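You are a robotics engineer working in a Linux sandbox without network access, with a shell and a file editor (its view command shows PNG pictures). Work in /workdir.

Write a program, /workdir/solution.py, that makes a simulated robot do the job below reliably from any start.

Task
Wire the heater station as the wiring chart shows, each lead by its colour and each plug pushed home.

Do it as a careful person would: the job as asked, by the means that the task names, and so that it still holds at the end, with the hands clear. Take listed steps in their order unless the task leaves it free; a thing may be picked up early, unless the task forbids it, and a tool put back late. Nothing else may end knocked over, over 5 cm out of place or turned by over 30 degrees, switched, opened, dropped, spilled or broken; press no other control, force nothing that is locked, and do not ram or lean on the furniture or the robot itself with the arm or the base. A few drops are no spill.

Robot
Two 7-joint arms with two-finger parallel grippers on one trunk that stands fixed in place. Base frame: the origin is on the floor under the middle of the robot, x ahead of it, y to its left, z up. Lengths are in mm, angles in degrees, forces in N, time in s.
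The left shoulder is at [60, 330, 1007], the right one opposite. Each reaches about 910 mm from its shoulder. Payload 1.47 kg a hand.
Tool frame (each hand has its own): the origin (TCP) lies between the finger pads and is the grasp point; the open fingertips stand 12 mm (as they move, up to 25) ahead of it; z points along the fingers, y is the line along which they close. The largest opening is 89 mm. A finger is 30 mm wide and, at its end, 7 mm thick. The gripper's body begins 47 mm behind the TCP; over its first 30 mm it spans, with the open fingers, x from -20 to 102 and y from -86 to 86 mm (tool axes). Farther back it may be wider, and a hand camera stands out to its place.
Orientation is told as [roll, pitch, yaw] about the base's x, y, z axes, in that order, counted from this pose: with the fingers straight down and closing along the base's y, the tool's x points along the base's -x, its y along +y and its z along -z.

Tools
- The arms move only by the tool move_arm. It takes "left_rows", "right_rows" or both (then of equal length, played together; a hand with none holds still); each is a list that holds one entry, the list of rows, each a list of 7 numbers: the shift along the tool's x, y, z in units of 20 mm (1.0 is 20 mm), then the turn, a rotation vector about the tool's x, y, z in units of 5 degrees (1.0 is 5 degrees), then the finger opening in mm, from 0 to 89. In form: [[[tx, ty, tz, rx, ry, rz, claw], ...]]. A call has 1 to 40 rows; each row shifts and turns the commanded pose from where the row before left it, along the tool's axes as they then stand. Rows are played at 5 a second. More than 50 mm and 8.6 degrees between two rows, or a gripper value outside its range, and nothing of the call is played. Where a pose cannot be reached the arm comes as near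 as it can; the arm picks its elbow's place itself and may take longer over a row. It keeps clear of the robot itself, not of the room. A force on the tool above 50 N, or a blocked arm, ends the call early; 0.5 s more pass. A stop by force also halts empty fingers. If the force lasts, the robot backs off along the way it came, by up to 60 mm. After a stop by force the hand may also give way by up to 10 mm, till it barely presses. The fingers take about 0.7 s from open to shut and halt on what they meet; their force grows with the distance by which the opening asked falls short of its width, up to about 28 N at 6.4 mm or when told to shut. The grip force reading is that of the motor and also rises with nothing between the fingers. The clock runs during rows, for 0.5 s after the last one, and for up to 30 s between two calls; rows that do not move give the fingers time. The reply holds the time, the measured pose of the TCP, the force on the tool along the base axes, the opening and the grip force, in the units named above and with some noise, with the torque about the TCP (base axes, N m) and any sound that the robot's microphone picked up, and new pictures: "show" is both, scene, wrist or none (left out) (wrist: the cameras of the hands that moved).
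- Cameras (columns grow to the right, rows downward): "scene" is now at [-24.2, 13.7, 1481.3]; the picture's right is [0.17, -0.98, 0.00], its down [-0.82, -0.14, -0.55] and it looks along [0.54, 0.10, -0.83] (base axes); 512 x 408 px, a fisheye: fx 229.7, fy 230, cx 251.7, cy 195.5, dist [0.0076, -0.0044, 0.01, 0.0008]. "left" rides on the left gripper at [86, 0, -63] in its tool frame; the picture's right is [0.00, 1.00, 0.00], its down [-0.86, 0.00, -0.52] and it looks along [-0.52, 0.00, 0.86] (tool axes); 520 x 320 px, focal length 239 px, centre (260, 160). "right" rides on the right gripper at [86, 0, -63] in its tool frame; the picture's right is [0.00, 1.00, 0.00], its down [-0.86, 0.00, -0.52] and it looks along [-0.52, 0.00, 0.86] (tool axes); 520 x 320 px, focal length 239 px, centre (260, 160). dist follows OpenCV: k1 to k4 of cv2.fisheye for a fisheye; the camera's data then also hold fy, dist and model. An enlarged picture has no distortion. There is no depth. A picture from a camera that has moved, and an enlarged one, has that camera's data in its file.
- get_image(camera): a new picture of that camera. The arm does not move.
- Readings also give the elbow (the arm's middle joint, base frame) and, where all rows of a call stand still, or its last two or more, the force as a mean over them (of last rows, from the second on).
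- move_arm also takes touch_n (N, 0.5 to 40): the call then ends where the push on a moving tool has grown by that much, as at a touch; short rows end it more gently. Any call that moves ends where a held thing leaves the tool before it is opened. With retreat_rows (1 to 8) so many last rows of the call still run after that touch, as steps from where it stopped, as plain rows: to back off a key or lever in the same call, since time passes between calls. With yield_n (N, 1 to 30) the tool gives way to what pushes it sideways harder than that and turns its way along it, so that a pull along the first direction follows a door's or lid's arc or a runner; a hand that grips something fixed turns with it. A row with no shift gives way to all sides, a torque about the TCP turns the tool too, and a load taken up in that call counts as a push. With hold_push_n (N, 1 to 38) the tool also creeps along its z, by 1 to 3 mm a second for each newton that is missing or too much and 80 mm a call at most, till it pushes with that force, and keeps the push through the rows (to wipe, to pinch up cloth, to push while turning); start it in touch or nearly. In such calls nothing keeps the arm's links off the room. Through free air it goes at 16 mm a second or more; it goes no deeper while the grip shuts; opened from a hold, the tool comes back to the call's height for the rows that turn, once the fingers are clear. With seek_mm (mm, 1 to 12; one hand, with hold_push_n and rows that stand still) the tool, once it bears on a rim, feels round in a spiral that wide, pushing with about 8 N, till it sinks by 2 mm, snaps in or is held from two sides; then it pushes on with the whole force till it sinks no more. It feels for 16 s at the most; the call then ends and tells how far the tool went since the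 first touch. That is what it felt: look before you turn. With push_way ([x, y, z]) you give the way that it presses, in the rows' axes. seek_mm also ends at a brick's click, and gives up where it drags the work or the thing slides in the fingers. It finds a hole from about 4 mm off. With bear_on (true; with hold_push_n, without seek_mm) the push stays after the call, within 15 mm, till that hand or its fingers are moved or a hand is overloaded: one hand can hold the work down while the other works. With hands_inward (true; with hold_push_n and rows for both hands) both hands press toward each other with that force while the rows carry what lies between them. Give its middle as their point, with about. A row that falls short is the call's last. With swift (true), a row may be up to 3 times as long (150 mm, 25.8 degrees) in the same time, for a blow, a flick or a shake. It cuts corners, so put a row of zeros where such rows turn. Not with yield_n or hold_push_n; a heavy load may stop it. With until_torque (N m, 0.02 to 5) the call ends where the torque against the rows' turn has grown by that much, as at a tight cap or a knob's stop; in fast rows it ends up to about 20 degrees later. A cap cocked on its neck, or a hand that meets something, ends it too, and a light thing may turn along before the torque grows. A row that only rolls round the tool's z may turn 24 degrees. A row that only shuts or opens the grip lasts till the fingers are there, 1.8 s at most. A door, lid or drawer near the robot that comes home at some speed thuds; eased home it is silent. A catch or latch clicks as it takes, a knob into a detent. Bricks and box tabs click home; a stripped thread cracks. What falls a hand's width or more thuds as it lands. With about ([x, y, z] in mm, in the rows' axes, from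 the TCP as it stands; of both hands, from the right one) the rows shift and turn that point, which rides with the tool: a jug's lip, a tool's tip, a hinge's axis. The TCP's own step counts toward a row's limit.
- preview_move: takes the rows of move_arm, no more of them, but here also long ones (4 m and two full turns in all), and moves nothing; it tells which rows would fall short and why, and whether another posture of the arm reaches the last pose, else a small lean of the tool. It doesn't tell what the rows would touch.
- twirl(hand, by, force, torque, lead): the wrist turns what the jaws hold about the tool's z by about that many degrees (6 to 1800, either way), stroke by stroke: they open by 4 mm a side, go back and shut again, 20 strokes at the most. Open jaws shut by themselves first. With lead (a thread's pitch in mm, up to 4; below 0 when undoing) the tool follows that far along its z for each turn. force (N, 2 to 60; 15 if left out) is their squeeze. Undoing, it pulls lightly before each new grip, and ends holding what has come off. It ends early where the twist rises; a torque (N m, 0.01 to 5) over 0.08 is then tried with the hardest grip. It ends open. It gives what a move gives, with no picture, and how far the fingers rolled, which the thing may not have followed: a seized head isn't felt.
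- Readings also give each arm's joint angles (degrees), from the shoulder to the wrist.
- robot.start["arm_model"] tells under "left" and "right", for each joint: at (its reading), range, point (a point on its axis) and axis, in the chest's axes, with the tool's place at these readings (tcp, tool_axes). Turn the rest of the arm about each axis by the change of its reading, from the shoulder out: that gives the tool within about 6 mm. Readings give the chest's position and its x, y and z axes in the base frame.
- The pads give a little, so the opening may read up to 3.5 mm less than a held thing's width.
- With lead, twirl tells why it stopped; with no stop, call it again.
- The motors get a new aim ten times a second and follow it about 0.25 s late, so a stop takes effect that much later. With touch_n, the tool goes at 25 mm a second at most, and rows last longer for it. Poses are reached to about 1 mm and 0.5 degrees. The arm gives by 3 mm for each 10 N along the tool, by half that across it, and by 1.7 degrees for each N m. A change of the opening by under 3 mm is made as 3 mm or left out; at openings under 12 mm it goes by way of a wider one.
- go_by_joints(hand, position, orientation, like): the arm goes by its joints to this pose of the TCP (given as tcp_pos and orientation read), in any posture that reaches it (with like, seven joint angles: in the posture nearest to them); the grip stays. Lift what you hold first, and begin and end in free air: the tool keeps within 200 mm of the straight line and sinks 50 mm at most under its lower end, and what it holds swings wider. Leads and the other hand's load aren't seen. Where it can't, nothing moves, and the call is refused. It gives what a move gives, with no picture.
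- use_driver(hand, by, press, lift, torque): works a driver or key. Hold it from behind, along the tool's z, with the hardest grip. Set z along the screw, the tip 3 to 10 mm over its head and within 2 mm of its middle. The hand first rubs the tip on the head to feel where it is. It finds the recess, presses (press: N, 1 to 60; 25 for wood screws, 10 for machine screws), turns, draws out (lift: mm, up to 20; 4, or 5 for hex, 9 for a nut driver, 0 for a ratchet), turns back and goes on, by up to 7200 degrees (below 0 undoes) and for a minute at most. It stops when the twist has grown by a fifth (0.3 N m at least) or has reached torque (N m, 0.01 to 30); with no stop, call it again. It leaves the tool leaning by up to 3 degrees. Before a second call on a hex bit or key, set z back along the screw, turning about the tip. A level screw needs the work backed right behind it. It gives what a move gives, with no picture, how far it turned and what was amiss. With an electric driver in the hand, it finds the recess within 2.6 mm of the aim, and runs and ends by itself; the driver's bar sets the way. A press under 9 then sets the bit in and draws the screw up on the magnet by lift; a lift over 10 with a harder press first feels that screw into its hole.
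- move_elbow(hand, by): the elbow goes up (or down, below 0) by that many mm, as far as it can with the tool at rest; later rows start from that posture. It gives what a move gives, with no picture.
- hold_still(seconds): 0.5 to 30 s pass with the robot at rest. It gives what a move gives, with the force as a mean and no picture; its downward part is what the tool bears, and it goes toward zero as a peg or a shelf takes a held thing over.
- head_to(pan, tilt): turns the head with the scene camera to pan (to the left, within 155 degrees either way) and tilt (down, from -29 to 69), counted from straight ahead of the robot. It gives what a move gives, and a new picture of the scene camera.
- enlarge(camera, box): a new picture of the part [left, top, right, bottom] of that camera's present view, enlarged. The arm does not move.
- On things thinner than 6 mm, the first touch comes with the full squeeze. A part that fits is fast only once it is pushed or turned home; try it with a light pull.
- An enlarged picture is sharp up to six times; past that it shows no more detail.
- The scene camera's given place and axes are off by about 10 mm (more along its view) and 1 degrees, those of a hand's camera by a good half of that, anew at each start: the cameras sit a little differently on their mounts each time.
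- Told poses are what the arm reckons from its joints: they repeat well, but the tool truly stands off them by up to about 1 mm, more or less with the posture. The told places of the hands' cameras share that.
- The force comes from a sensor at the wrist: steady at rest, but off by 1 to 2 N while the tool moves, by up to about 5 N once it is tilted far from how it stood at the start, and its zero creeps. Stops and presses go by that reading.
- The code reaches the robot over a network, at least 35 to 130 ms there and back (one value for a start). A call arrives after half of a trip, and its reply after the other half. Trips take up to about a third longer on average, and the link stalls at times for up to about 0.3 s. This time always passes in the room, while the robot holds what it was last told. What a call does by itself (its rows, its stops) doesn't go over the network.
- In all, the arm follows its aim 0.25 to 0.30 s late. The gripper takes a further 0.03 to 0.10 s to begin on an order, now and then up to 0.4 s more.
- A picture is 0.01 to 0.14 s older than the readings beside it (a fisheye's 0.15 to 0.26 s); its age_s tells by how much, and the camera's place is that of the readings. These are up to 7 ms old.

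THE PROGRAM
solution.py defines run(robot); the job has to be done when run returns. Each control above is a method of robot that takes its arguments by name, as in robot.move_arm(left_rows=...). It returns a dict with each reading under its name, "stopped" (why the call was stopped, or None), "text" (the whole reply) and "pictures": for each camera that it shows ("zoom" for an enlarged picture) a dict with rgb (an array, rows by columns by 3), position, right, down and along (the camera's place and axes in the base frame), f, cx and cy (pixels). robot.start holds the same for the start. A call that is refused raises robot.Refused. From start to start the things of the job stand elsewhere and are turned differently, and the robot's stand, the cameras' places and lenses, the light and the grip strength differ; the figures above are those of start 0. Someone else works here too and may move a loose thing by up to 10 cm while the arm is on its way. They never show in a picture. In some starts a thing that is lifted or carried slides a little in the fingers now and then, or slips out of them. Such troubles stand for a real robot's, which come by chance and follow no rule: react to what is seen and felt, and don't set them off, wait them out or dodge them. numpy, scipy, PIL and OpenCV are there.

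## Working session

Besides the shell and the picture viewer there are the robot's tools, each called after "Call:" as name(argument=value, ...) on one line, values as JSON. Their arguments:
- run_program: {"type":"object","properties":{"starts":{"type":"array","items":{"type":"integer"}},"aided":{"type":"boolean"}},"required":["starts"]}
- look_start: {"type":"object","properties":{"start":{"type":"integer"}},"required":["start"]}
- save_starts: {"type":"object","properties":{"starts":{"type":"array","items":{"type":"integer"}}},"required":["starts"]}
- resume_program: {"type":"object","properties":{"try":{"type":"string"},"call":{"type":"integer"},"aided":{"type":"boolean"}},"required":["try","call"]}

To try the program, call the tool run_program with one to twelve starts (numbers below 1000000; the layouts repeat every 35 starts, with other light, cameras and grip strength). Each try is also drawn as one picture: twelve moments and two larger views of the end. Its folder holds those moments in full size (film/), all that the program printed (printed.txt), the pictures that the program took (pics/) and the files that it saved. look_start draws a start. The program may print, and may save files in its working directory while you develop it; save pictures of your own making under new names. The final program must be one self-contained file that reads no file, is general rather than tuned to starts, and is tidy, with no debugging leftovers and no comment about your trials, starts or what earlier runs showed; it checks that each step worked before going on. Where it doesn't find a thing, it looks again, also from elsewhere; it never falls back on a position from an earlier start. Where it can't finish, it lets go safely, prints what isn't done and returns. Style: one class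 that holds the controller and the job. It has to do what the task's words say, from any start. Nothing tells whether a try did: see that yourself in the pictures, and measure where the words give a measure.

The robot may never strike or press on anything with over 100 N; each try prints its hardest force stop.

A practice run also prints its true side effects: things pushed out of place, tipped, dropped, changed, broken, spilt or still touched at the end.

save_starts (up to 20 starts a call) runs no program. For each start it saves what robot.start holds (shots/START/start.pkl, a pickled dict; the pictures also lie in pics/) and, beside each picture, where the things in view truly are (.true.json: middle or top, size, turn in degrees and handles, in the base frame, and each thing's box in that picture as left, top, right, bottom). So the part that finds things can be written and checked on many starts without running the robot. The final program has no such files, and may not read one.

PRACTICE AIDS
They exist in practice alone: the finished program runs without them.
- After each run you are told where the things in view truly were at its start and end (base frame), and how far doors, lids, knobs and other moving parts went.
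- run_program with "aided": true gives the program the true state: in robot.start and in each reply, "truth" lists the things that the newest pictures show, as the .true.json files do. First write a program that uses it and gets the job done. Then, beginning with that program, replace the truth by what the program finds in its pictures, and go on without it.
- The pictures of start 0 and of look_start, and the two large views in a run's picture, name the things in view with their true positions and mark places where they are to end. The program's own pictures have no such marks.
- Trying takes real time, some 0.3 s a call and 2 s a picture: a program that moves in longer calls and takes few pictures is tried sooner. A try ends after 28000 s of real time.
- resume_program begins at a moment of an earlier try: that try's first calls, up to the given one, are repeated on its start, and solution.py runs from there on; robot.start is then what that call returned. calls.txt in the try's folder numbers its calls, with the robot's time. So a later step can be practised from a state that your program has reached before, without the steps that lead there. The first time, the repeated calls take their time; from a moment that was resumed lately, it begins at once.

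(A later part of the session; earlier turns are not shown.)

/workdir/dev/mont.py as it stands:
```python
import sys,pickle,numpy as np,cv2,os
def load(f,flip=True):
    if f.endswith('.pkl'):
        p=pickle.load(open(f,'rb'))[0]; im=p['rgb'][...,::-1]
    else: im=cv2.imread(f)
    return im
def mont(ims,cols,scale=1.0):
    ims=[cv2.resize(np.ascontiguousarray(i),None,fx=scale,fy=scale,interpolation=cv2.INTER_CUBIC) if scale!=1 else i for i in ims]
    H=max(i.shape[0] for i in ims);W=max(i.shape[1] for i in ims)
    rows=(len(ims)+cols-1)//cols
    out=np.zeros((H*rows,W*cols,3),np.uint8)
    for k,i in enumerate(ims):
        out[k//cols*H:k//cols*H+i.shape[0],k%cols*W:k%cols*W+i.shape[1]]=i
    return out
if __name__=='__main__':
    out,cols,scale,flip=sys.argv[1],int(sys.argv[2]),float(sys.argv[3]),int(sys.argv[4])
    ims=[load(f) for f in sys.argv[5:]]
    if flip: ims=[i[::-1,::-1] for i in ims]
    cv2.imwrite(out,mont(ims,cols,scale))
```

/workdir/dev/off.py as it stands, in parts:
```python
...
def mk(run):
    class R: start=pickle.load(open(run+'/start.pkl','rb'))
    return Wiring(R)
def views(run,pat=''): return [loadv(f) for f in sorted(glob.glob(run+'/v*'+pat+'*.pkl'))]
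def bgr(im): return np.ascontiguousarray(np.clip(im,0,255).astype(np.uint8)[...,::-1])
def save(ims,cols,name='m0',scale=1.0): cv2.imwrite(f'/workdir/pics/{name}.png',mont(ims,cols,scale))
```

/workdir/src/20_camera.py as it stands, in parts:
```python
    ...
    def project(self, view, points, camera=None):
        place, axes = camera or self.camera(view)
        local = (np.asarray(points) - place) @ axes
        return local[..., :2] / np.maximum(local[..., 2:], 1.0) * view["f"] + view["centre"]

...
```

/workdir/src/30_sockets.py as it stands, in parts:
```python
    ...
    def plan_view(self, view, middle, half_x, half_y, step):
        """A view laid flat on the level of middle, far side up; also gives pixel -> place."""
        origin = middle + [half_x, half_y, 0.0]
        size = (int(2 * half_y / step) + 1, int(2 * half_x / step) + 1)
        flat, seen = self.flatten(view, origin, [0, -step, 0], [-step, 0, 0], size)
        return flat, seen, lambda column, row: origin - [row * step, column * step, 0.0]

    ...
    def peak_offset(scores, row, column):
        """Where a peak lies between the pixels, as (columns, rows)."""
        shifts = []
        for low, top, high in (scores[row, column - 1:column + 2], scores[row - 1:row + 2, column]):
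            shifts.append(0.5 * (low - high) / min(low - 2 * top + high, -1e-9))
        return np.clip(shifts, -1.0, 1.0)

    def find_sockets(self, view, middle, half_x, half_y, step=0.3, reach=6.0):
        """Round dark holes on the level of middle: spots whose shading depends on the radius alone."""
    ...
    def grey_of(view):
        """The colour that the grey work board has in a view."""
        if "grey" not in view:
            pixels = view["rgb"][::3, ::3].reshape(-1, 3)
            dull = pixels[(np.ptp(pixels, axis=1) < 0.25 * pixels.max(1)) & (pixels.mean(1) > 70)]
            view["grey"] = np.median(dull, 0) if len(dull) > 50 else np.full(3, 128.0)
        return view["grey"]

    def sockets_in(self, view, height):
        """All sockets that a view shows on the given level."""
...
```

```bash
cd /workdir && ls && ls src dev runs && cat src/00_head.py src/10_motion.py
```

```text
__pycache__
dev
pics
runs
shots
solution.py
src
start0
dev:
base.py
e1.py
e2.py
e3.py
e4.py
e5.py
geo.py
hook.py
kin.py
mk.sh
mont.py
off.py

runs:
002_start1
004_start0
005_start0
006_start0
007_start0
008_start0
009_start0
010_start1
010_start15
010_start2
010_start4
010_start5
010_start7
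010_start8
010_start9

src:
00_head.py
10_motion.py
20_camera.py
30_sockets.py
"""Wire the heater station: five leads, ten plugs, as the wiring chart shows.

Lengths are in mm and angles in degrees unless a name says otherwise.  A pose is a pair
(position, rotation matrix) in the base frame.  A plug's own frame has its origin in the middle
of the face that carries the pin, and x along the pin.
"""
import itertools

import cv2
import numpy as np
from scipy import ndimage, optimize
from scipy.spatial.transform import Rotation

HANDS = ("left", "right")
SIDE = {"left": 1.0, "right": -1.0}
UP = np.array([0.0, 0.0, 1.0])
TOOL_DOWN = np.diag([-1.0, 1.0, -1.0])

class Wiring:
    """The controller of the two arms and the wiring job."""

    def __init__(self, robot):
        self.robot = robot
        self.state = robot.start
        self.aim = {hand: self.pose(hand) for hand in HANDS}
        self.claw = {hand: min(89.0, self.state[hand + "_finger_gap"]) for hand in HANDS}
        self.heard = ""
        self.mount = {}
        for hand in HANDS:
            picture = robot.start["pictures"][hand]
            place, axes = self.pose(hand)
            self.mount[hand] = (axes.T @ (picture["position"] - place), axes.T @ self.camera_axes(picture))
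        self.mount_error = {hand: np.zeros(6) for hand in HANDS}

    # ------------------------------------------------------------------ geometry

    @staticmethod
    def turn(axis, degrees):
        return Rotation.from_euler(axis, degrees, degrees=True).as_matrix()

    @staticmethod
    def unit(vector):
        return vector / np.maximum(np.linalg.norm(vector, axis=-1, keepdims=True), 1e-9)

    @staticmethod
    def angle_between(axes, other):
        return np.degrees(Rotation.from_matrix(axes.T @ other).magnitude())

    @staticmethod
    def compose(outer, inner):
        return outer[0] + outer[1] @ inner[0], outer[1] @ inner[1]

    @staticmethod
    def invert(pose):
        return -pose[1].T @ pose[0], pose[1].T

    @staticmethod
    def steps(start, end, step, turn_step):
        """Poses along the straight way from start (left out) to end."""
        spin = Rotation.from_matrix(start[1].T @ end[1]).as_rotvec()
        count = int(max(1, np.ceil(np.linalg.norm(end[0] - start[0]) / step),
                        np.ceil(np.degrees(np.linalg.norm(spin)) / turn_step)))
        shares = np.arange(1, count + 1) / count
        turns = Rotation.from_rotvec(shares[:, None] * spin).as_matrix()
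        return [(start[0] + share * (end[0] - start[0]), start[1] @ turned) for share, turned in zip(shares, turns)]

    # ------------------------------------------------------------------ moving

    def pose(self, hand):
        return (np.array(self.state[hand + "_tcp_pos"], float),
                self.turn("xyz", self.state[hand + "_orientation"]) @ TOOL_DOWN)

    def joints(self, hand):
        return np.radians(self.state[hand + "_joint angles"])

    def note(self, reply):
        self.state = reply
        self.heard += " ".join(line for line in reply["text"].splitlines() if line.startswith("heard"))
        return reply

    def rows(self, hand, poses):
        rows, last = [], self.aim[hand]
        for pose in poses:
            shift = last[1].T @ (pose[0] - last[0]) / 20.0
            spin = np.degrees(Rotation.from_matrix(last[1].T @ pose[1]).as_rotvec()) / 5.0
            rows.append([float(value) for value in (*shift, *spin, self.claw[hand])])
            last = pose
        return rows

    def way(self, hand, waypoints, step, turn_step):
        poses = [self.aim[hand]]
        for waypoint in waypoints:
            poses += self.steps(poses[-1], waypoint, step, turn_step)
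        return poses[1:]

    def move(self, hand, *waypoints, step=30.0, turn_step=6.0, **options):
        """Lead the tool straight through the waypoints; True if it was neither stopped nor fell short."""
        poses = self.way(hand, waypoints, step, turn_step)
        for first in range(0, len(poses), 40):
            part = poses[first:first + 40]
            start = self.aim[hand]
            reply = self.note(self.robot.move_arm(**{hand + "_rows": [self.rows(hand, part)]}, **options))
            place, axes = self.pose(hand)
            if reply["stopped"] and "row's line" in reply["stopped"]:
                line = [pose for before, after in zip([start] + part, part) for pose in self.steps(before, after, 0.1, 90)]
                self.aim[hand] = min([start] + line, key=lambda pose: np.linalg.norm(pose[0] - place))
                return False
            if reply["stopped"] or np.linalg.norm(place - part[-1][0]) > 12 or self.angle_between(axes, part[-1][1]) > 4:
                self.aim[hand] = (place, axes)
                return False
            self.aim[hand] = part[-1]
        return True

    def in_reach(self, hand, *waypoints):
        poses = self.way(hand, waypoints, 60.0, 15.0)
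        if len(poses) > 40:
            poses = waypoints
        try:
            return "every row is in reach" in self.robot.preview_move(**{hand + "_rows": [self.rows(hand, poses)]})["text"]
        except self.robot.Refused:
            return False

    def set_fingers(self, hand, opening):
        self.claw[hand] = float(opening)
        self.note(self.robot.move_arm(**{hand + "_rows": [self.rows(hand, [self.aim[hand]] * 4)]}))

    def swing(self, hand, pose, joints=None):
        """Go through free air by the joints, ending in the posture nearest to the given one."""
        if joints is None:
            joints = self.posture(hand, pose)
        if joints is None:
            return False
        angles = Rotation.from_matrix(pose[1] @ TOOL_DOWN).as_euler("xyz", degrees=True)
        try:
            self.note(self.robot.go_by_joints(hand=hand, position=pose[0].tolist(), orientation=angles.tolist(),
                                              like=np.degrees(joints).tolist()))
        except self.robot.Refused:
            return False
        arrived = not self.state["stopped"] and np.linalg.norm(self.pose(hand)[0] - pose[0]) < 6
        self.aim[hand] = pose if arrived else self.pose(hand)
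        return arrived

    # ------------------------------------------------------------------ the arm's model

    def forward(self, hand, joints):
        """Tool places and axes, and the joints' points and axes, for many postures at once."""
        model = self.robot.start["arm_model"][hand]
        chest = np.array(self.robot.start["chest position"])
        points, hinges = np.array(model["point"]) + chest, self.unit(np.array(model["axis"]))
        change = joints - np.radians(model["at"])
        axes, shift = np.tile(np.eye(3), (len(joints), 1, 1)), np.zeros((len(joints), 3))
        joint_points, joint_axes = [], []
        for index in range(7):
            joint_points.append(axes @ points[index] + shift)
            joint_axes.append(axes @ hinges[index])
            axes = axes @ Rotation.from_rotvec(change[:, index, None] * hinges[index]).as_matrix()
            shift = joint_points[-1] - axes @ points[index]
        return (axes @ (np.array(model["tcp"]) + chest) + shift, axes @ np.array(model["tool_axes"]).T,
                np.stack(joint_points, 1), np.stack(joint_axes, 1))

    def solve(self, hand, places, axes, joints, rounds):
        """Damped inverse kinematics for many poses at once: the postures, and which of them arrive."""
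        limits = np.radians(self.robot.start["arm_model"][hand]["range"]) + np.radians([6.0, -6.0])
        limits[3, 0] = np.radians(28.0)
        for _ in range(rounds + 1):
            tool, tool_axes, points, hinges = self.forward(hand, joints)
            miss = axes @ tool_axes.transpose(0, 2, 1)
            error = np.hstack([(places - tool) / 300.0, Rotation.from_matrix(miss).as_rotvec()])
            jacobian = np.concatenate([np.cross(hinges, tool[:, None] - points) / 300.0, hinges], 2)
            normal = jacobian.transpose(0, 2, 1) @ jacobian + 2e-3 * np.eye(6)
            change = (jacobian @ np.linalg.solve(normal, error[..., None]))[..., 0]
            change *= np.minimum(1.0, 0.4 / np.maximum(np.abs(change).max(1, keepdims=True), 1e-9))
            joints = np.clip(joints + change, limits[:, 0], limits[:, 1])
        return joints, np.abs(error).max(1) < 0.01

    def seed_postures(self, hand, places, axes):
        """Elbow-up postures that roughly face the poses, with the last joint wound to suit."""
        wrists = places - 247.0 * axes[:, :, 2]
        bearing = np.arctan2(wrists[:, 1] - 330.0 * SIDE[hand], wrists[:, 0] - 60.0)
        joints = np.tile(np.radians([0.0, 25.0, 0.0, 95.0, 0.0, 70.0, 0.0]), (len(places), 1))
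        joints[:, 0] = -SIDE[hand] * bearing
        _, tool_axes, _, hinges = self.forward(hand, joints)
        quaternion = Rotation.from_matrix(axes @ tool_axes.transpose(0, 2, 1)).as_quat()
        twist = 2.0 * np.arctan2(np.sum(quaternion[:, :3] * hinges[:, 6], 1), quaternion[:, 3])
        joints[:, 6] = np.clip((twist + np.pi) % (2.0 * np.pi) - np.pi, -2.9, 2.9)
        return joints

    def posture(self, hand, pose):
        places, axes = np.tile(pose[0], (3, 1)), np.tile(pose[1], (3, 1, 1))
        seeds = self.seed_postures(hand, places, axes)
        seeds[1:, 6] = (-2.6, 2.6)
        joints, arrived = self.solve(hand, places, axes, seeds, 30)
        return joints[np.argmax(arrived)] if arrived.any() else None
```

```bash
cd /workdir && cat src/20_camera.py src/30_sockets.py; cat dev/mk.sh dev/hook.py dev/off.py
```

```text
    # ------------------------------------------------------------------ cameras

    @staticmethod
    def camera_axes(picture):
        return Rotation.from_matrix(np.column_stack([picture[key] for key in ("right", "down", "along")])).as_matrix()

    def camera(self, view, error=None):
        """The pose of the camera that took a view, with its mounting error taken out."""
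        error = self.mount_error[view["hand"]] if error is None else error
        return self.compose(view["told"], (error[:3], Rotation.from_rotvec(np.radians(error[3:])).as_matrix()))

    def project(self, view, points, camera=None):
        place, axes = camera or self.camera(view)
        local = (np.asarray(points) - place) @ axes
        return local[..., :2] / np.maximum(local[..., 2:], 1.0) * view["f"] + view["centre"]

    def rays(self, view, pixels):
        flat = (np.asarray(pixels) - view["centre"]) / view["f"]
        return self.unit(np.concatenate([flat, np.ones_like(flat[..., :1])], -1) @ self.camera(view)[1].T)

    def on_level(self, view, pixels, height):
        place, rays = self.camera(view)[0], self.rays(view, pixels)
        return place + rays * ((height - place[2]) / rays[..., 2:])

    def as_view(self, hand, picture):
        return {"hand": hand, "rgb": np.asarray(picture["rgb"], np.float32), "f": float(picture["f"]),
                "centre": np.array([picture["cx"], picture["cy"]]) - 0.5,
                "told": (np.array(picture["position"], float), self.camera_axes(picture)),
                "tool": self.pose(hand), "gap": self.state[hand + "_finger_gap"]}

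    def photo(self, hand):
        return self.as_view(hand, self.robot.get_image(camera=hand)["pictures"][hand])

    def close_up(self, hand, point, height):
        """An enlarged view about a point that spans at least the given height there."""
        wide = self.robot.start["pictures"][hand]
        view = {"hand": hand, "told": self.compose(self.pose(hand), self.mount[hand]), "f": wide["f"],
                "centre": np.array([wide["cx"], wide["cy"]])}
        size = np.array(wide["rgb"].shape[1::-1], float)
        depth = np.linalg.norm(point - view["told"][0])
        box = size * np.clip(height * wide["f"] / depth / size[1], 1 / 6, 1.0)
        corner = np.clip(self.project(view, point) - box / 2, 0, size - box)
        reply = self.robot.enlarge(camera=hand, box=[int(round(edge)) for edge in (*corner, *(corner + box))])
        return self.as_view(hand, reply["pictures"]["zoom"])

    def look_pose(self, hand, eye, target, bearing):
        """The tool pose whose camera stands at eye and sees target clear of the fingers.

        The bearing is the way, about the vertical, from the camera toward the fingers."""
        along = self.unit(np.asarray(target, float) - eye)
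        right = self.unit(np.cross(self.turn("z", bearing) @ [1.0, 0.0, 0.0] + UP * np.hypot(*along[:2]) * 1e-3, along))
        axes = np.column_stack([right, np.cross(along, right), along]) @ self.turn("x", -11.0)
        return self.compose((np.asarray(eye, float), axes), self.invert(self.mount[hand]))

    def flatten(self, view, origin, across, down, size):
        """The picture of a plane, with the given steps per column and row, and where it holds data."""
        columns, rows = np.meshgrid(np.arange(size[0]), np.arange(size[1]))
        points = origin + columns[..., None] * np.asarray(across) + rows[..., None] * np.asarray(down)
        pixels = self.project(view, points).astype(np.float32)
        seen = np.all((pixels > 0) & (pixels < np.array(view["rgb"].shape[1::-1]) - 1), -1)
        return cv2.remap(view["rgb"], pixels, None, cv2.INTER_LINEAR, borderMode=cv2.BORDER_REPLICATE), seen

    # ------------------------------------------------------------------ sockets and devices

    def plan_view(self, view, middle, half_x, half_y, step):
        """A view laid flat on the level of middle, far side up; also gives pixel -> place."""
        origin = middle + [half_x, half_y, 0.0]
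        size = (int(2 * half_y / step) + 1, int(2 * half_x / step) + 1)
        flat, seen = self.flatten(view, origin, [0, -step, 0], [-step, 0, 0], size)
        return flat, seen, lambda column, row: origin - [row * step, column * step, 0.0]

    @staticmethod
    def peak_offset(scores, row, column):
        """Where a peak lies between the pixels, as (columns, rows)."""
        shifts = []
        for low, top, high in (scores[row, column - 1:column + 2], scores[row - 1:row + 2, column]):
            shifts.append(0.5 * (low - high) / min(low - 2 * top + high, -1e-9))
        return np.clip(shifts, -1.0, 1.0)

    def find_sockets(self, view, middle, half_x, half_y, step=0.3, reach=6.0):
        """Round dark holes on the level of middle: spots whose shading depends on the radius alone."""
        flat, seen, place_of = self.plan_view(view, middle, half_x, half_y, step)
        grey = cv2.GaussianBlur(flat.mean(2), (0, 0), 0.3 / step)
        grey -= grey.mean()
        half = int(reach / step)
        radius = np.hypot(*np.mgrid[-half:half + 1, -half:half + 1]) * step
        ring_of = np.where(radius <= reach, np.maximum(radius / 0.5, 2).astype(int), -1)
        disc = (ring_of >= 0).astype(np.float32)
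        disc /= disc.sum()
        mean = cv2.filter2D(grey, -1, disc)
        spread = cv2.filter2D(grey * grey, -1, disc) - mean * mean
        explained, means = np.zeros_like(grey), []
        for index in range(2, ring_of.max() + 1):
            ring = (ring_of == index).astype(np.float32)
            if ring.any():
                means.append(cv2.filter2D(grey, -1, ring / ring.sum()))
                explained += disc[ring > 0].sum() * (means[-1] - mean) ** 2
        scores = explained / (spread + 3.0)
        hollow = np.max(means[2:7], 0) - means[0]
        whole = ndimage.minimum_filter(seen, 2 * half + 3, mode="constant")
        peaks = (scores == ndimage.maximum_filter(scores, half)) & (scores > 0.55) & (hollow > 8) & whole
        sockets = []
        for row, column in zip(*np.nonzero(peaks)):
            place = place_of(*(np.array([column, row]) + self.peak_offset(scores, row, column)))
            around = flat[row - half:row + half + 1, column - half:column + half + 1][(radius > 5) & (radius < reach + 1)]
            sockets.append({"place": place, "pixel": self.project(view, place), "score": scores[row, column],
                            "colour": np.median(around, 0) / self.grey_of(view), "view": view})
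        return sockets

    @staticmethod
    def grey_of(view):
        """The colour that the grey work board has in a view."""
        if "grey" not in view:
            pixels = view["rgb"][::3, ::3].reshape(-1, 3)
            dull = pixels[(np.ptp(pixels, axis=1) < 0.25 * pixels.max(1)) & (pixels.mean(1) > 70)]
            view["grey"] = np.median(dull, 0) if len(dull) > 50 else np.full(3, 128.0)
        return view["grey"]

    def sockets_in(self, view, height):
        """All sockets that a view shows on the given level."""
        rows, columns = view["rgb"].shape[:2]
        corners = np.array([[0, 0], [columns, 0], [0, rows], [columns, rows]], float)
        eye = self.camera(view)[0]
        rays = self.rays(view, corners)
        places = eye + rays * (eye[2] - height) / np.maximum(-rays[:, 2:], 0.5)
        low, high = places.min(0), places.max(0)
        return self.find_sockets(view, np.array([*(low + high)[:2] / 2, height]), *(high - low)[:2] / 2, step=0.4)

    def adjust(self, sightings, places):
        """Fit both cameras' mounting errors and the sockets' places to (socket index, view, pixel)."""
        def unpack(values):
            return dict(zip(HANDS, values[:12].reshape(2, 6))), np.column_stack(
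                [values[13:].reshape(-1, 2), np.full(len(places), values[12])])

        def misses(values):
            errors, points = unpack(values)
            out = [values[:12] / np.tile([4.0, 4.0, 6.0, 0.5, 0.5, 0.5], 2) * 0.3]
            for index, view, pixel in sightings:
                camera = self.camera(view, errors[view["hand"]])
                scale = np.linalg.norm(points[index] - camera[0]) / view["f"]
                out.append((self.project(view, points[index], camera) - pixel) * scale)
            return np.concatenate(out)

        guess = np.concatenate([*(self.mount_error[hand] for hand in HANDS), [places[0, 2]], places[:, :2].ravel()])
        fit = optimize.least_squares(misses, guess, loss="soft_l1", f_scale=0.7)
        self.mount_error, points = unpack(fit.x)
        return points, np.hypot(*fit.fun[12:].reshape(-1, 2).T)

#!/bin/bash
# mk.sh <experiment file>
cd /workdir; cat src/*.py dev/hook.py $1 > solution.py; python3 -m py_compile solution.py

import pickle, time
class Dev(Wiring):
    n = 0
    tag = ''
    truth = []
    def as_view(self, hand, picture):
        v = super().as_view(hand, picture)
        d = dict(v); d['rgb'] = np.asarray(picture['rgb'], np.uint8); d['truth'] = getattr(self.robot,'last_truth',None); d['err']=self.mount_error[hand].copy()
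        pickle.dump(d, open('v%03d_%s.pkl' % (Dev.n, self.tag), 'wb')); v['n']=Dev.n; Dev.n += 1
        return v
class Spy:
    def __init__(s, robot): s._r = robot; s.start = robot.start; s.Refused = robot.Refused; s.last_truth = robot.start.get('truth')
    def __getattr__(s, k):
        f = getattr(s._r, k)
        def g(**kw):
            try: r = f(**kw)
            except s.Refused as e:
                print('   REFUSED', k, str(e)[:200]); raise
            if r.get('truth'): s.last_truth = r['truth']
            if k=='preview_move' and 'every row' not in r['text']: print('   preview', r['text'][:250])
            return r
        return g
np.set_printoptions(precision=1, suppress=True, linewidth=200)
import glob,pickle,sys,os,time
sys.path.insert(0,'/workdir/dev')
from mont import mont
exec(''.join(open(f).read() for f in sorted(glob.glob('/workdir/src/*.py'))))
np.set_printoptions(precision=1, suppress=True, linewidth=200)
def loadv(f):
    v=pickle.load(open(f,'rb')); v['rgb']=v['rgb'].astype(np.float32); v['file']=f; return v
def mk(run):
    class R: start=pickle.load(open(run+'/start.pkl','rb'))
    return Wiring(R)
def views(run,pat=''): return [loadv(f) for f in sorted(glob.glob(run+'/v*'+pat+'*.pkl'))]
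def bgr(im): return np.ascontiguousarray(np.clip(im,0,255).astype(np.uint8)[...,::-1])
def save(ims,cols,name='m0',scale=1.0): cv2.imwrite(f'/workdir/pics/{name}.png',mont(ims,cols,scale))
```

View /workdir/start0/pics/000_scene.png

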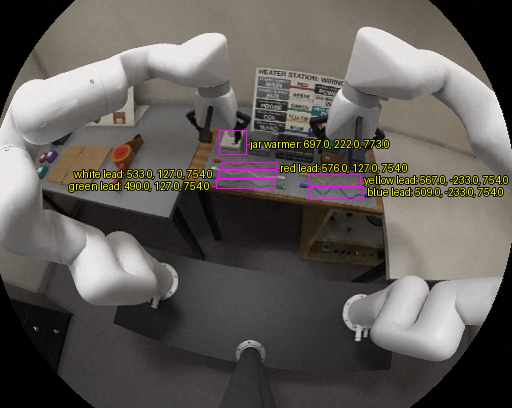

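```bash
cd /workdir && ls runs/010_start1 && cat dev/e5.py && cat > /tmp/a.py <<'E'
exec(open('/workdir/dev/off.py').read())
V=views('runs/010_start1')
save([bgr(v['rgb']) for v in V[:12]],3)
E
python3 /tmp/a.py
```

```text
calls.txt
film
film.png
pics
printed.txt
solution.py
start.pkl
v000_surveyleft.pkl
v001_surveyleft.pkl
v002_surveyleft.pkl
v003_surveyleft.pkl
v004_surveyright.pkl
v005_surveyright.pkl
v006_surveyright.pkl
v007_surveyright.pkl
v008_calleft.pkl
v009_calleft.pkl
v010_calleft.pkl
v011_calright.pkl
v012_calright.pkl
v013_calright.pkl
def run(robot):
    t0=time.time()
    w=Dev(Spy(robot)); pickle.dump(robot.start,open('start.pkl','wb'))
    red=np.array([t for t in robot.start['truth'] if t['name']=='red lead'][0]['centre'])
    c=np.array([red[0]+85,red[1]-180,791.])
    for h in HANDS:
        s=SIDE[h]
        ok=w.swing(h,w.look_pose(h,np.array([510,190*s,1140.]),[680,150*s,790],0)); print(h,ok,w.state[h+'_tcp_pos'],w.state[h+'_orientation'],w.state[h+'_joint angles'],w.state['clock'])
    for h in HANDS:
        s=SIDE[h]; w.tag='survey'+h
        w.photo(h)
        for y in (-90,120,330): w.close_up(h,np.array([690,y*s,790.]),230)
    for h,o in (HANDS,HANDS[::-1]):
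        s=SIDE[h]; w.tag='cal'+h
        print(w.swing(o,(np.array([380,-400*s,1080.]),w.turn('z',-90*s)@TOOL_DOWN)),w.state[o+'_joint angles'])
        T=c+[0,70*s,0]
        for eye,bearing in (((-130,-100*s,210),55*s),((-70,40*s,230),180),((-110,150*s,200),-100*s)):
            ok=w.swing(h,w.look_pose(h,T+eye,T,bearing)); print(h,ok,w.state[h+'_tcp_pos'],w.state[h+'_orientation'],w.state[h+'_joint angles'],w.state['clock'])
            w.close_up(h,T,190)
    print(time.time()-t0, time.process_time())
```

View /workdir/pics/m0.png

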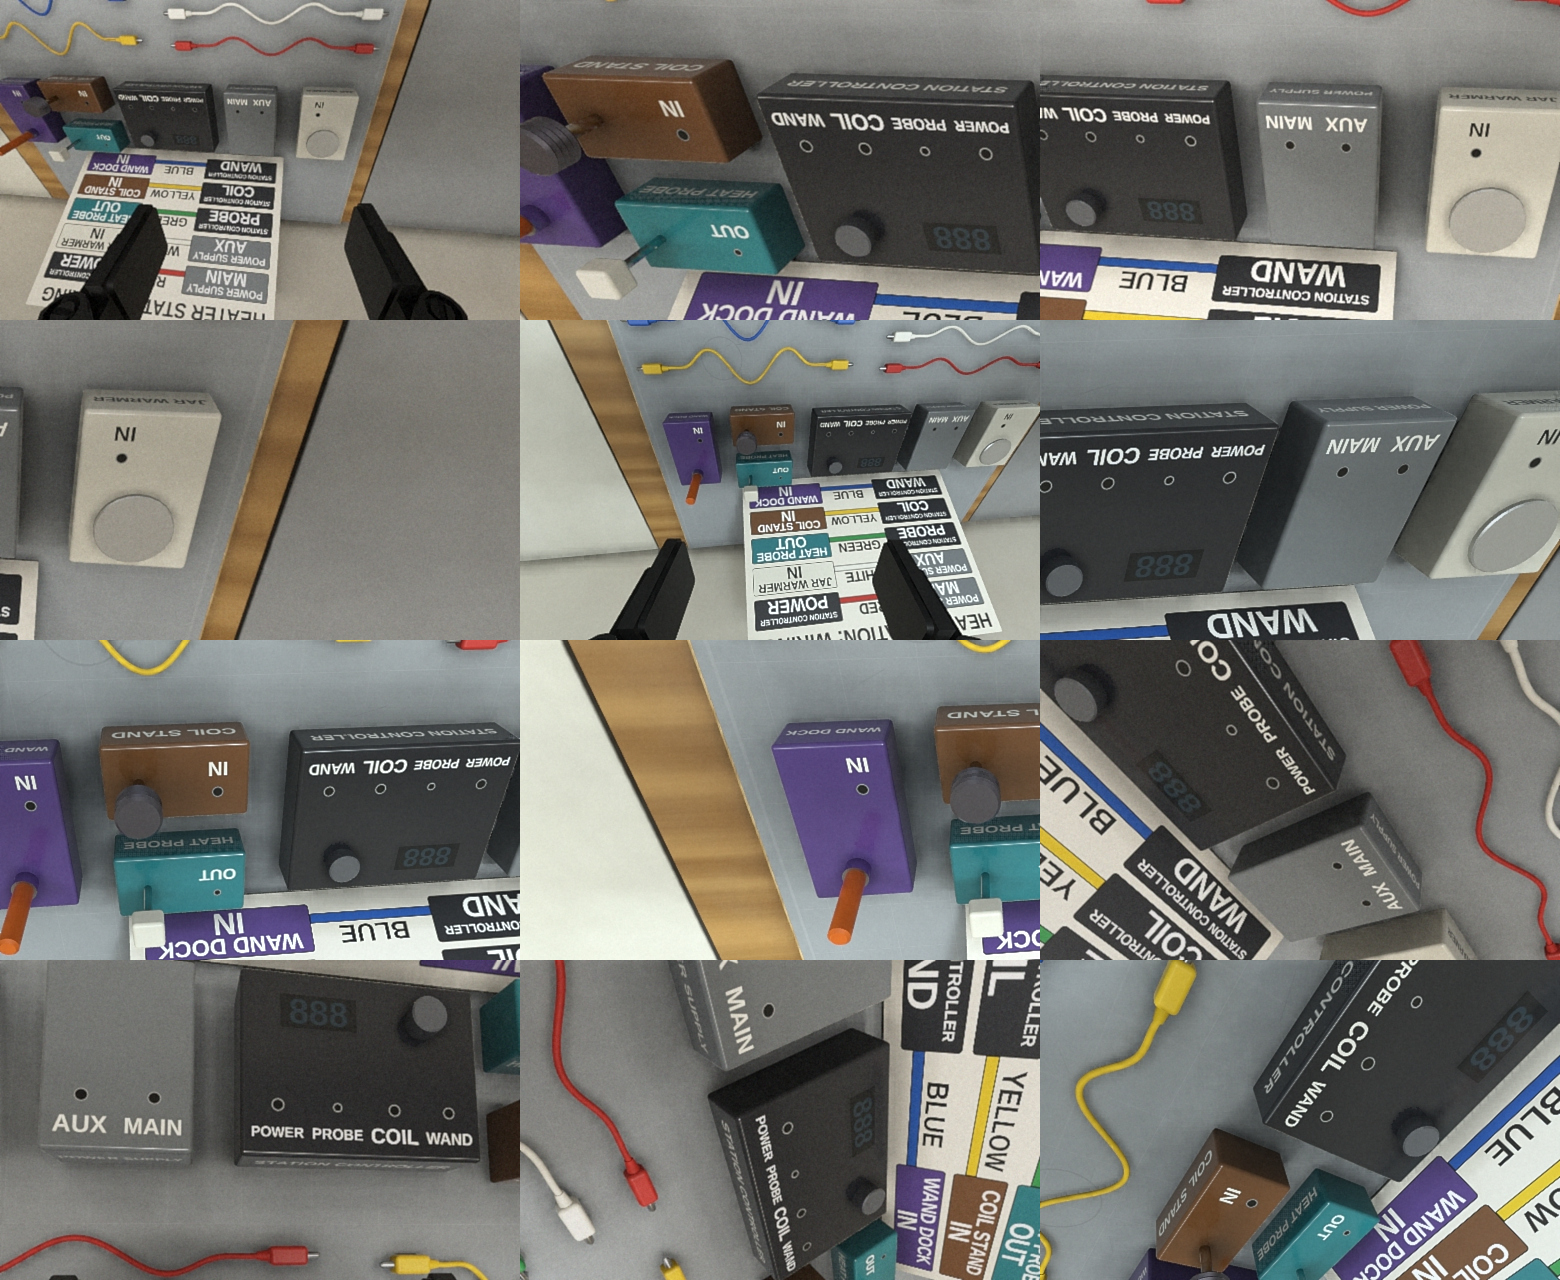

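```bash
cd /workdir && python3 - <<'E'
s=open('src/30_sockets.py').read()
a=s.index('    def find_sockets'); b=s.index('    @staticmethod\n    def grey_of')
s=s[:a]+'''    def find_sockets(self, view, middle, half_x, half_y, step=0.5, reach=8.5, least=0.5):
        """Round dark holes on the level of middle: spots whose shading depends on the radius alone."""
        flat, seen, place_of = self.plan_view(view, middle, half_x, half_y, step)
        grey = cv2.GaussianBlur(flat.mean(2), (0, 0), 0.35 / step)
        grey -= grey.mean()
        half = int(reach / step)
        radius = np.hypot(*np.mgrid[-half:half + 1, -half:half + 1]) * step
        disc = (radius <= reach).astype(np.float32)
        disc /= disc.sum()
        mean = cv2.filter2D(grey, -1, disc)
        spread = cv2.filter2D(grey * grey, -1, disc) - mean * mean
        explained, means = np.zeros_like(grey), []
        for inner, outer in zip([-1.0, *np.arange(1.3, 4.9, 0.5)], [*np.arange(1.3, 4.9, 0.5), reach]):
            ring = ((radius > inner) & (radius <= outer)).astype(np.float32)
            means.append(cv2.filter2D(grey, -1, ring / ring.sum()))
            explained += disc[ring > 0].sum() * (means[-1] - mean) ** 2
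        scores = explained / (spread + 2.0)
        hollow = np.max(means[1:], 0) - means[0]
        whole = cv2.erode(seen.astype(np.uint8), np.ones((half + 3, half + 3), np.uint8), borderValue=0) > 0
        peaks = (scores == cv2.dilate(scores, np.ones((half, half), np.uint8))) & (scores > least) & (hollow > 8) & whole
        sockets = []
        for row, column in zip(*np.nonzero(peaks)):
            place = place_of(*(np.array([column, row]) + self.peak_offset(scores, row, column)))
            around = cv2.getRectSubPix(flat, radius.shape, (float(column), float(row)))[radius > 5.5]
            sockets.append({"place": place, "pixel": self.project(view, place), "score": scores[row, column],
                            "colour": np.median(around, 0) / self.grey_of(view), "view": view,
                            "dark": (means[-1]-means[0])[row,column]/np.median(around), "hollow":hollow[row,column]})
        return sockets

'''+s[b:]
s=s.replace(", *(high - low)[:2] / 2, step=0.4)",", *(high - low)[:2] / 2)")
open('src/30_sockets.py','w').write(s)
E
cat > /tmp/a.py <<'E'
exec(open('/workdir/dev/off.py').read())
import json
OFF={'jar':(0,201.5),'aux':(0,112),'main':(0,72),'power':(0,0),'probe':(0,-38),'coil':(0,-76),'wand':(0,-114),'cin':(-3.5,-192),'out':(82,-192),'win':(0,-320)}
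good=[];bad=[]
t0=time.time();n=0
for run in sorted(glob.glob('runs/010_*')):
    w=mk(run); V=views(run)
    T={t['name']:t for v in V for t in (v['truth'] or [])}
    c=np.array(T['station controller']['centre']); 
    P={k:c[:2]+[-28,57]+np.array(o) for k,o in OFF.items()}
    for i,v in enumerate(V):
        if i in (0,4): continue
        n+=1
        for s in w.sockets_in(v,791.):
            k=min(P,key=lambda k:np.linalg.norm(P[k]-s['place'][:2])); d=np.linalg.norm(P[k]-s['place'][:2])
            (good if d<15 else bad).append((k,d,s['score'],s['dark'],s['hollow'],run[-2:],i,s['place']-c))
print((time.time()-t0)/n)
np.set_printoptions(precision=2)
for k in OFF:
    g=np.array([x[1:5] for x in good if x[0]==k]); print(k,len(g),'min',g.min(0),'med',np.median(g,0),'max',g.max(0))
bad.sort(key=lambda x:-x[2]); print(len(bad))
for b in bad[:12]: print(b[0],np.array(b[1:5]),b[5:])
E
python3 /tmp/a.py
```

```text
1.123709152142207
jar 16 min [  3.34   0.97   0.75 126.07] med [  5.79   0.98   0.79 143.81] max [ 14.21   0.99   0.85 163.81]
aux 30 min [ 0.13  0.93  0.57 61.02] med [ 6.5   0.96  0.65 75.99] max [ 14.47   0.98   0.75 101.54]
main 42 min [ 0.53  0.92  0.57 63.79] med [ 6.24  0.96  0.65 77.45] max [ 13.81   0.98   0.75 105.03]
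power 63 min [ 1.06  0.8   0.16 44.23] med [ 6.42  0.91  0.29 72.92] max [12.62  0.95  0.4  98.95]
probe 72 min [ 1.05  0.83 -0.19 43.42] med [ 7.03  0.91  0.21 73.54] max [ 14.65   0.96   0.43 101.82]
coil 78 min [ 0.36  0.51  0.17 47.47] med [ 7.83  0.9   0.27 75.28] max [ 13.98   0.96   0.96 189.2 ]
wand 57 min [ 1.31  0.51 -0.94 37.84] med [ 7.45  0.9   0.26 72.43] max [14.12  0.96  0.43 92.92]
cin 41 min [ 2.11  0.85  0.48 57.2 ] med [ 8.04  0.9   0.55 72.4 ] max [14.26  0.95  0.7  92.85]
out 46 min [ 3.25  0.52  0.15 48.65] med [ 9.96  0.85  0.41 76.09] max [ 14.74   0.91   0.53 137.16]
win 8 min [ 2.99  0.84  0.59 59.12] med [ 8.48  0.93  0.61 71.95] max [14.09  0.96  0.76 82.24]
181
jar [ 17.42   0.98   0.75 120.97] ('t2', 5, array([-28.24, 241.08,  14.  ]))
aux [15.37  0.96  0.62 86.75] ('t7', 8, array([-24.7 , 184.01,  14.  ]))
power [15.42  0.95  0.36 78.28] ('t5', 12, array([-35.33,  43.44,  14.  ]))
win [20.21  0.95  0.62 67.56] ('t9', 1, array([ -23.36, -282.67,   14.  ]))
win [17.17  0.94  0.54 70.43] ('t7', 7, array([ -10.96, -265.11,   14.  ]))
cin [16.3   0.92  0.55 78.4 ] ('t7', 11, array([ -20.5 , -147.04,   14.  ]))
win [17.22  0.92  0.56 71.19] ('t7', 6, array([ -10.92, -265.19,   14.  ]))
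coil [16.27  0.91  0.27 63.24] ('t7', 10, array([-24.04, -34.78,  14.  ]))
out [16.75  0.91  0.54 82.73] ('t7', 1, array([  70.67, -136.6 ,   14.  ]))
wand [18.18  0.89  0.31 67.07] ('t7', 10, array([-23.  , -74.48,  14.  ]))
power [16.02  0.87  0.22 67.23] ('t4', 13, array([-17.96,  69.48,  14.  ]))
out [16.38  0.84  0.46 85.22] ('t7', 11, array([  67.7 , -143.97,   14.  ]))
```

```bash
cd /workdir && sed -i 's/d<15 else/d<21 else/' /tmp/a.py && sed -i 's/^for k in OFF:/print(np.histogram([x[2] for x in good],np.arange(.5,1.01,.05))[0],np.histogram([x[2] for x in bad],np.arange(.5,1.01,.05))[0])\nfor k in []:/' /tmp/a.py && python3 /tmp/a.py
```

```text
1.0868846575419109
[ 28  18   6   0   0   1  32 130 192  85] [87 34 12  2  2  4  1  0  0  0]
142
main [249.02   0.81   0.69 176.8 ] ('15', 2, array([221.02, 128.3 ,  14.  ]))
aux [256.27   0.78   0.76 175.88] ('15', 6, array([227.96, 156.38,  14.  ]))
main [250.36   0.77   0.69 176.56] ('15', 2, array([221.2, 105. ,  14. ]))
power [237.46   0.75   0.7  176.98] ('15', 2, array([209.45,  58.63,  14.  ]))
power [249.83   0.75   0.72 183.21] ('15', 2, array([221.81,  53.62,  14.  ]))
aux [257.49   0.71   0.7  162.93] ('15', 6, array([226.67, 206.99,  14.  ]))
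aux [244.15   0.71   0.7  162.83] ('15', 6, array([215.42, 150.09,  14.  ]))
out [131.67   0.66   0.6  117.66] ('15', 6, array([178.29, -91.53,  14.  ]))
out [68.92  0.65  0.3  28.87] ('t9', 1, array([  53.41, -203.92,   14.  ]))
out [131.67   0.65   0.58 112.01] ('15', 7, array([178.28, -91.49,  14.  ]))
out [46.88  0.65  0.31 29.07] ('t2', 1, array([  39.08, -179.45,   14.  ]))
cin [56.79  0.64  0.37 20.89] ('t1', 11, array([ -35.52, -191.65,   14.  ]))
```

```bash
cd /workdir && cat > /tmp/b.py <<'E'
exec(open('/workdir/dev/off.py').read())
np.set_printoptions(precision=0)
for run in sorted(glob.glob('runs/010_*'))[:5]:
    w=mk(run); V=views(run)
    T={t['name']:t for v in V for t in (v['truth'] or [])}
    c=np.array(T['station controller']['centre']); 
    for name,p in (('ctl',c+[5,30,14]),('board',c+[-90,20,-26])):
        out=[]
        for i,v in enumerate(V):
            u=w.project(v,p)
            if 5<u[0]<515 and 5<u[1]<315: out.append('%d:%s'%(i,np.median(cv2.getRectSubPix(v['rgb'],(7,7),tuple(u)).reshape(-1,3),0).astype(int)))
        print(run[-3:],name,' '.join(out).replace('  ',' '))
E
python3 /tmp/b.py
```

```text
rt1 ctl 0:[48 47 45] 1:[58 56 54] 2:[62 59 57] 4:[49 51 51] 5:[51 52 53] 6:[58 59 60] 8:[52 50 47] 9:[49 48 47] 10:[54 53 52] 11:[53 55 55] 12:[50 52 52] 13:[62 64 63]
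rt1 board 0:[130 130 127] 1:[145 145 142] 2:[155 155 152] 4:[132 139 141] 5:[137 145 146] 6:[151 160 161] 9:[132 131 128] 10:[137 137 134] 12:[132 139 141] 13:[142 150 151]
t15 ctl 0:[34 34 37] 1:[42 42 45] 4:[39 38 40] 5:[35 35 37] 6:[38 37 39] 8:[45 45 46] 9:[43 43 46] 10:[46 45 48] 11:[48 46 48] 12:[47 46 48] 13:[50 49 48]
t15 board 8:[82 85 90] 9:[103 106 114] 10:[113 117 126] 12:[107 107 112] 13:[105 106 111]
rt2 ctl 0:[48 47 47] 1:[55 54 54] 2:[49 48 48] 4:[47 47 47] 5:[52 51 50] 6:[51 51 51] 8:[56 55 54] 9:[55 54 55] 10:[57 56 56] 11:[56 55 55] 12:[52 51 51] 13:[63 61 61]
rt2 board 0:[117 120 122] 1:[131 133 136] 2:[120 122 125] 4:[128 132 133] 5:[131 135 137] 6:[131 134 136] 8:[100 102 103] 9:[142 144 146] 10:[150 153 156] 12:[126 131 133] 13:[144 147 150]
rt4 ctl 0:[37 37 38] 1:[43 43 44] 2:[44 44 45] 4:[40 41 42] 5:[41 42 44] 6:[44 45 47] 8:[48 47 47] 9:[42 41 42] 10:[51 51 51] 11:[50 50 49] 12:[48 48 50] 13:[58 58 58]
rt4 board 0:[122 124 127] 4:[135 139 142] 9:[123 125 128] 10:[130 133 137] 12:[123 128 130] 13:[145 150 153]
rt5 ctl 0:[30 31 32] 1:[39 40 40] 2:[42 43 43] 4:[36 36 37] 5:[42 42 43] 6:[41 40 41] 8:[40 41 41] 9:[39 40 40] 10:[45 46 45] 11:[47 47 47] 12:[48 47 49] 13:[48 48 48]
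rt5 board 0:[ 97 102 105] 4:[113 115 119] 8:[89 92 94] 9:[101 105 109] 10:[104 109 113] 12:[119 121 125] 13:[104 106 110]
```

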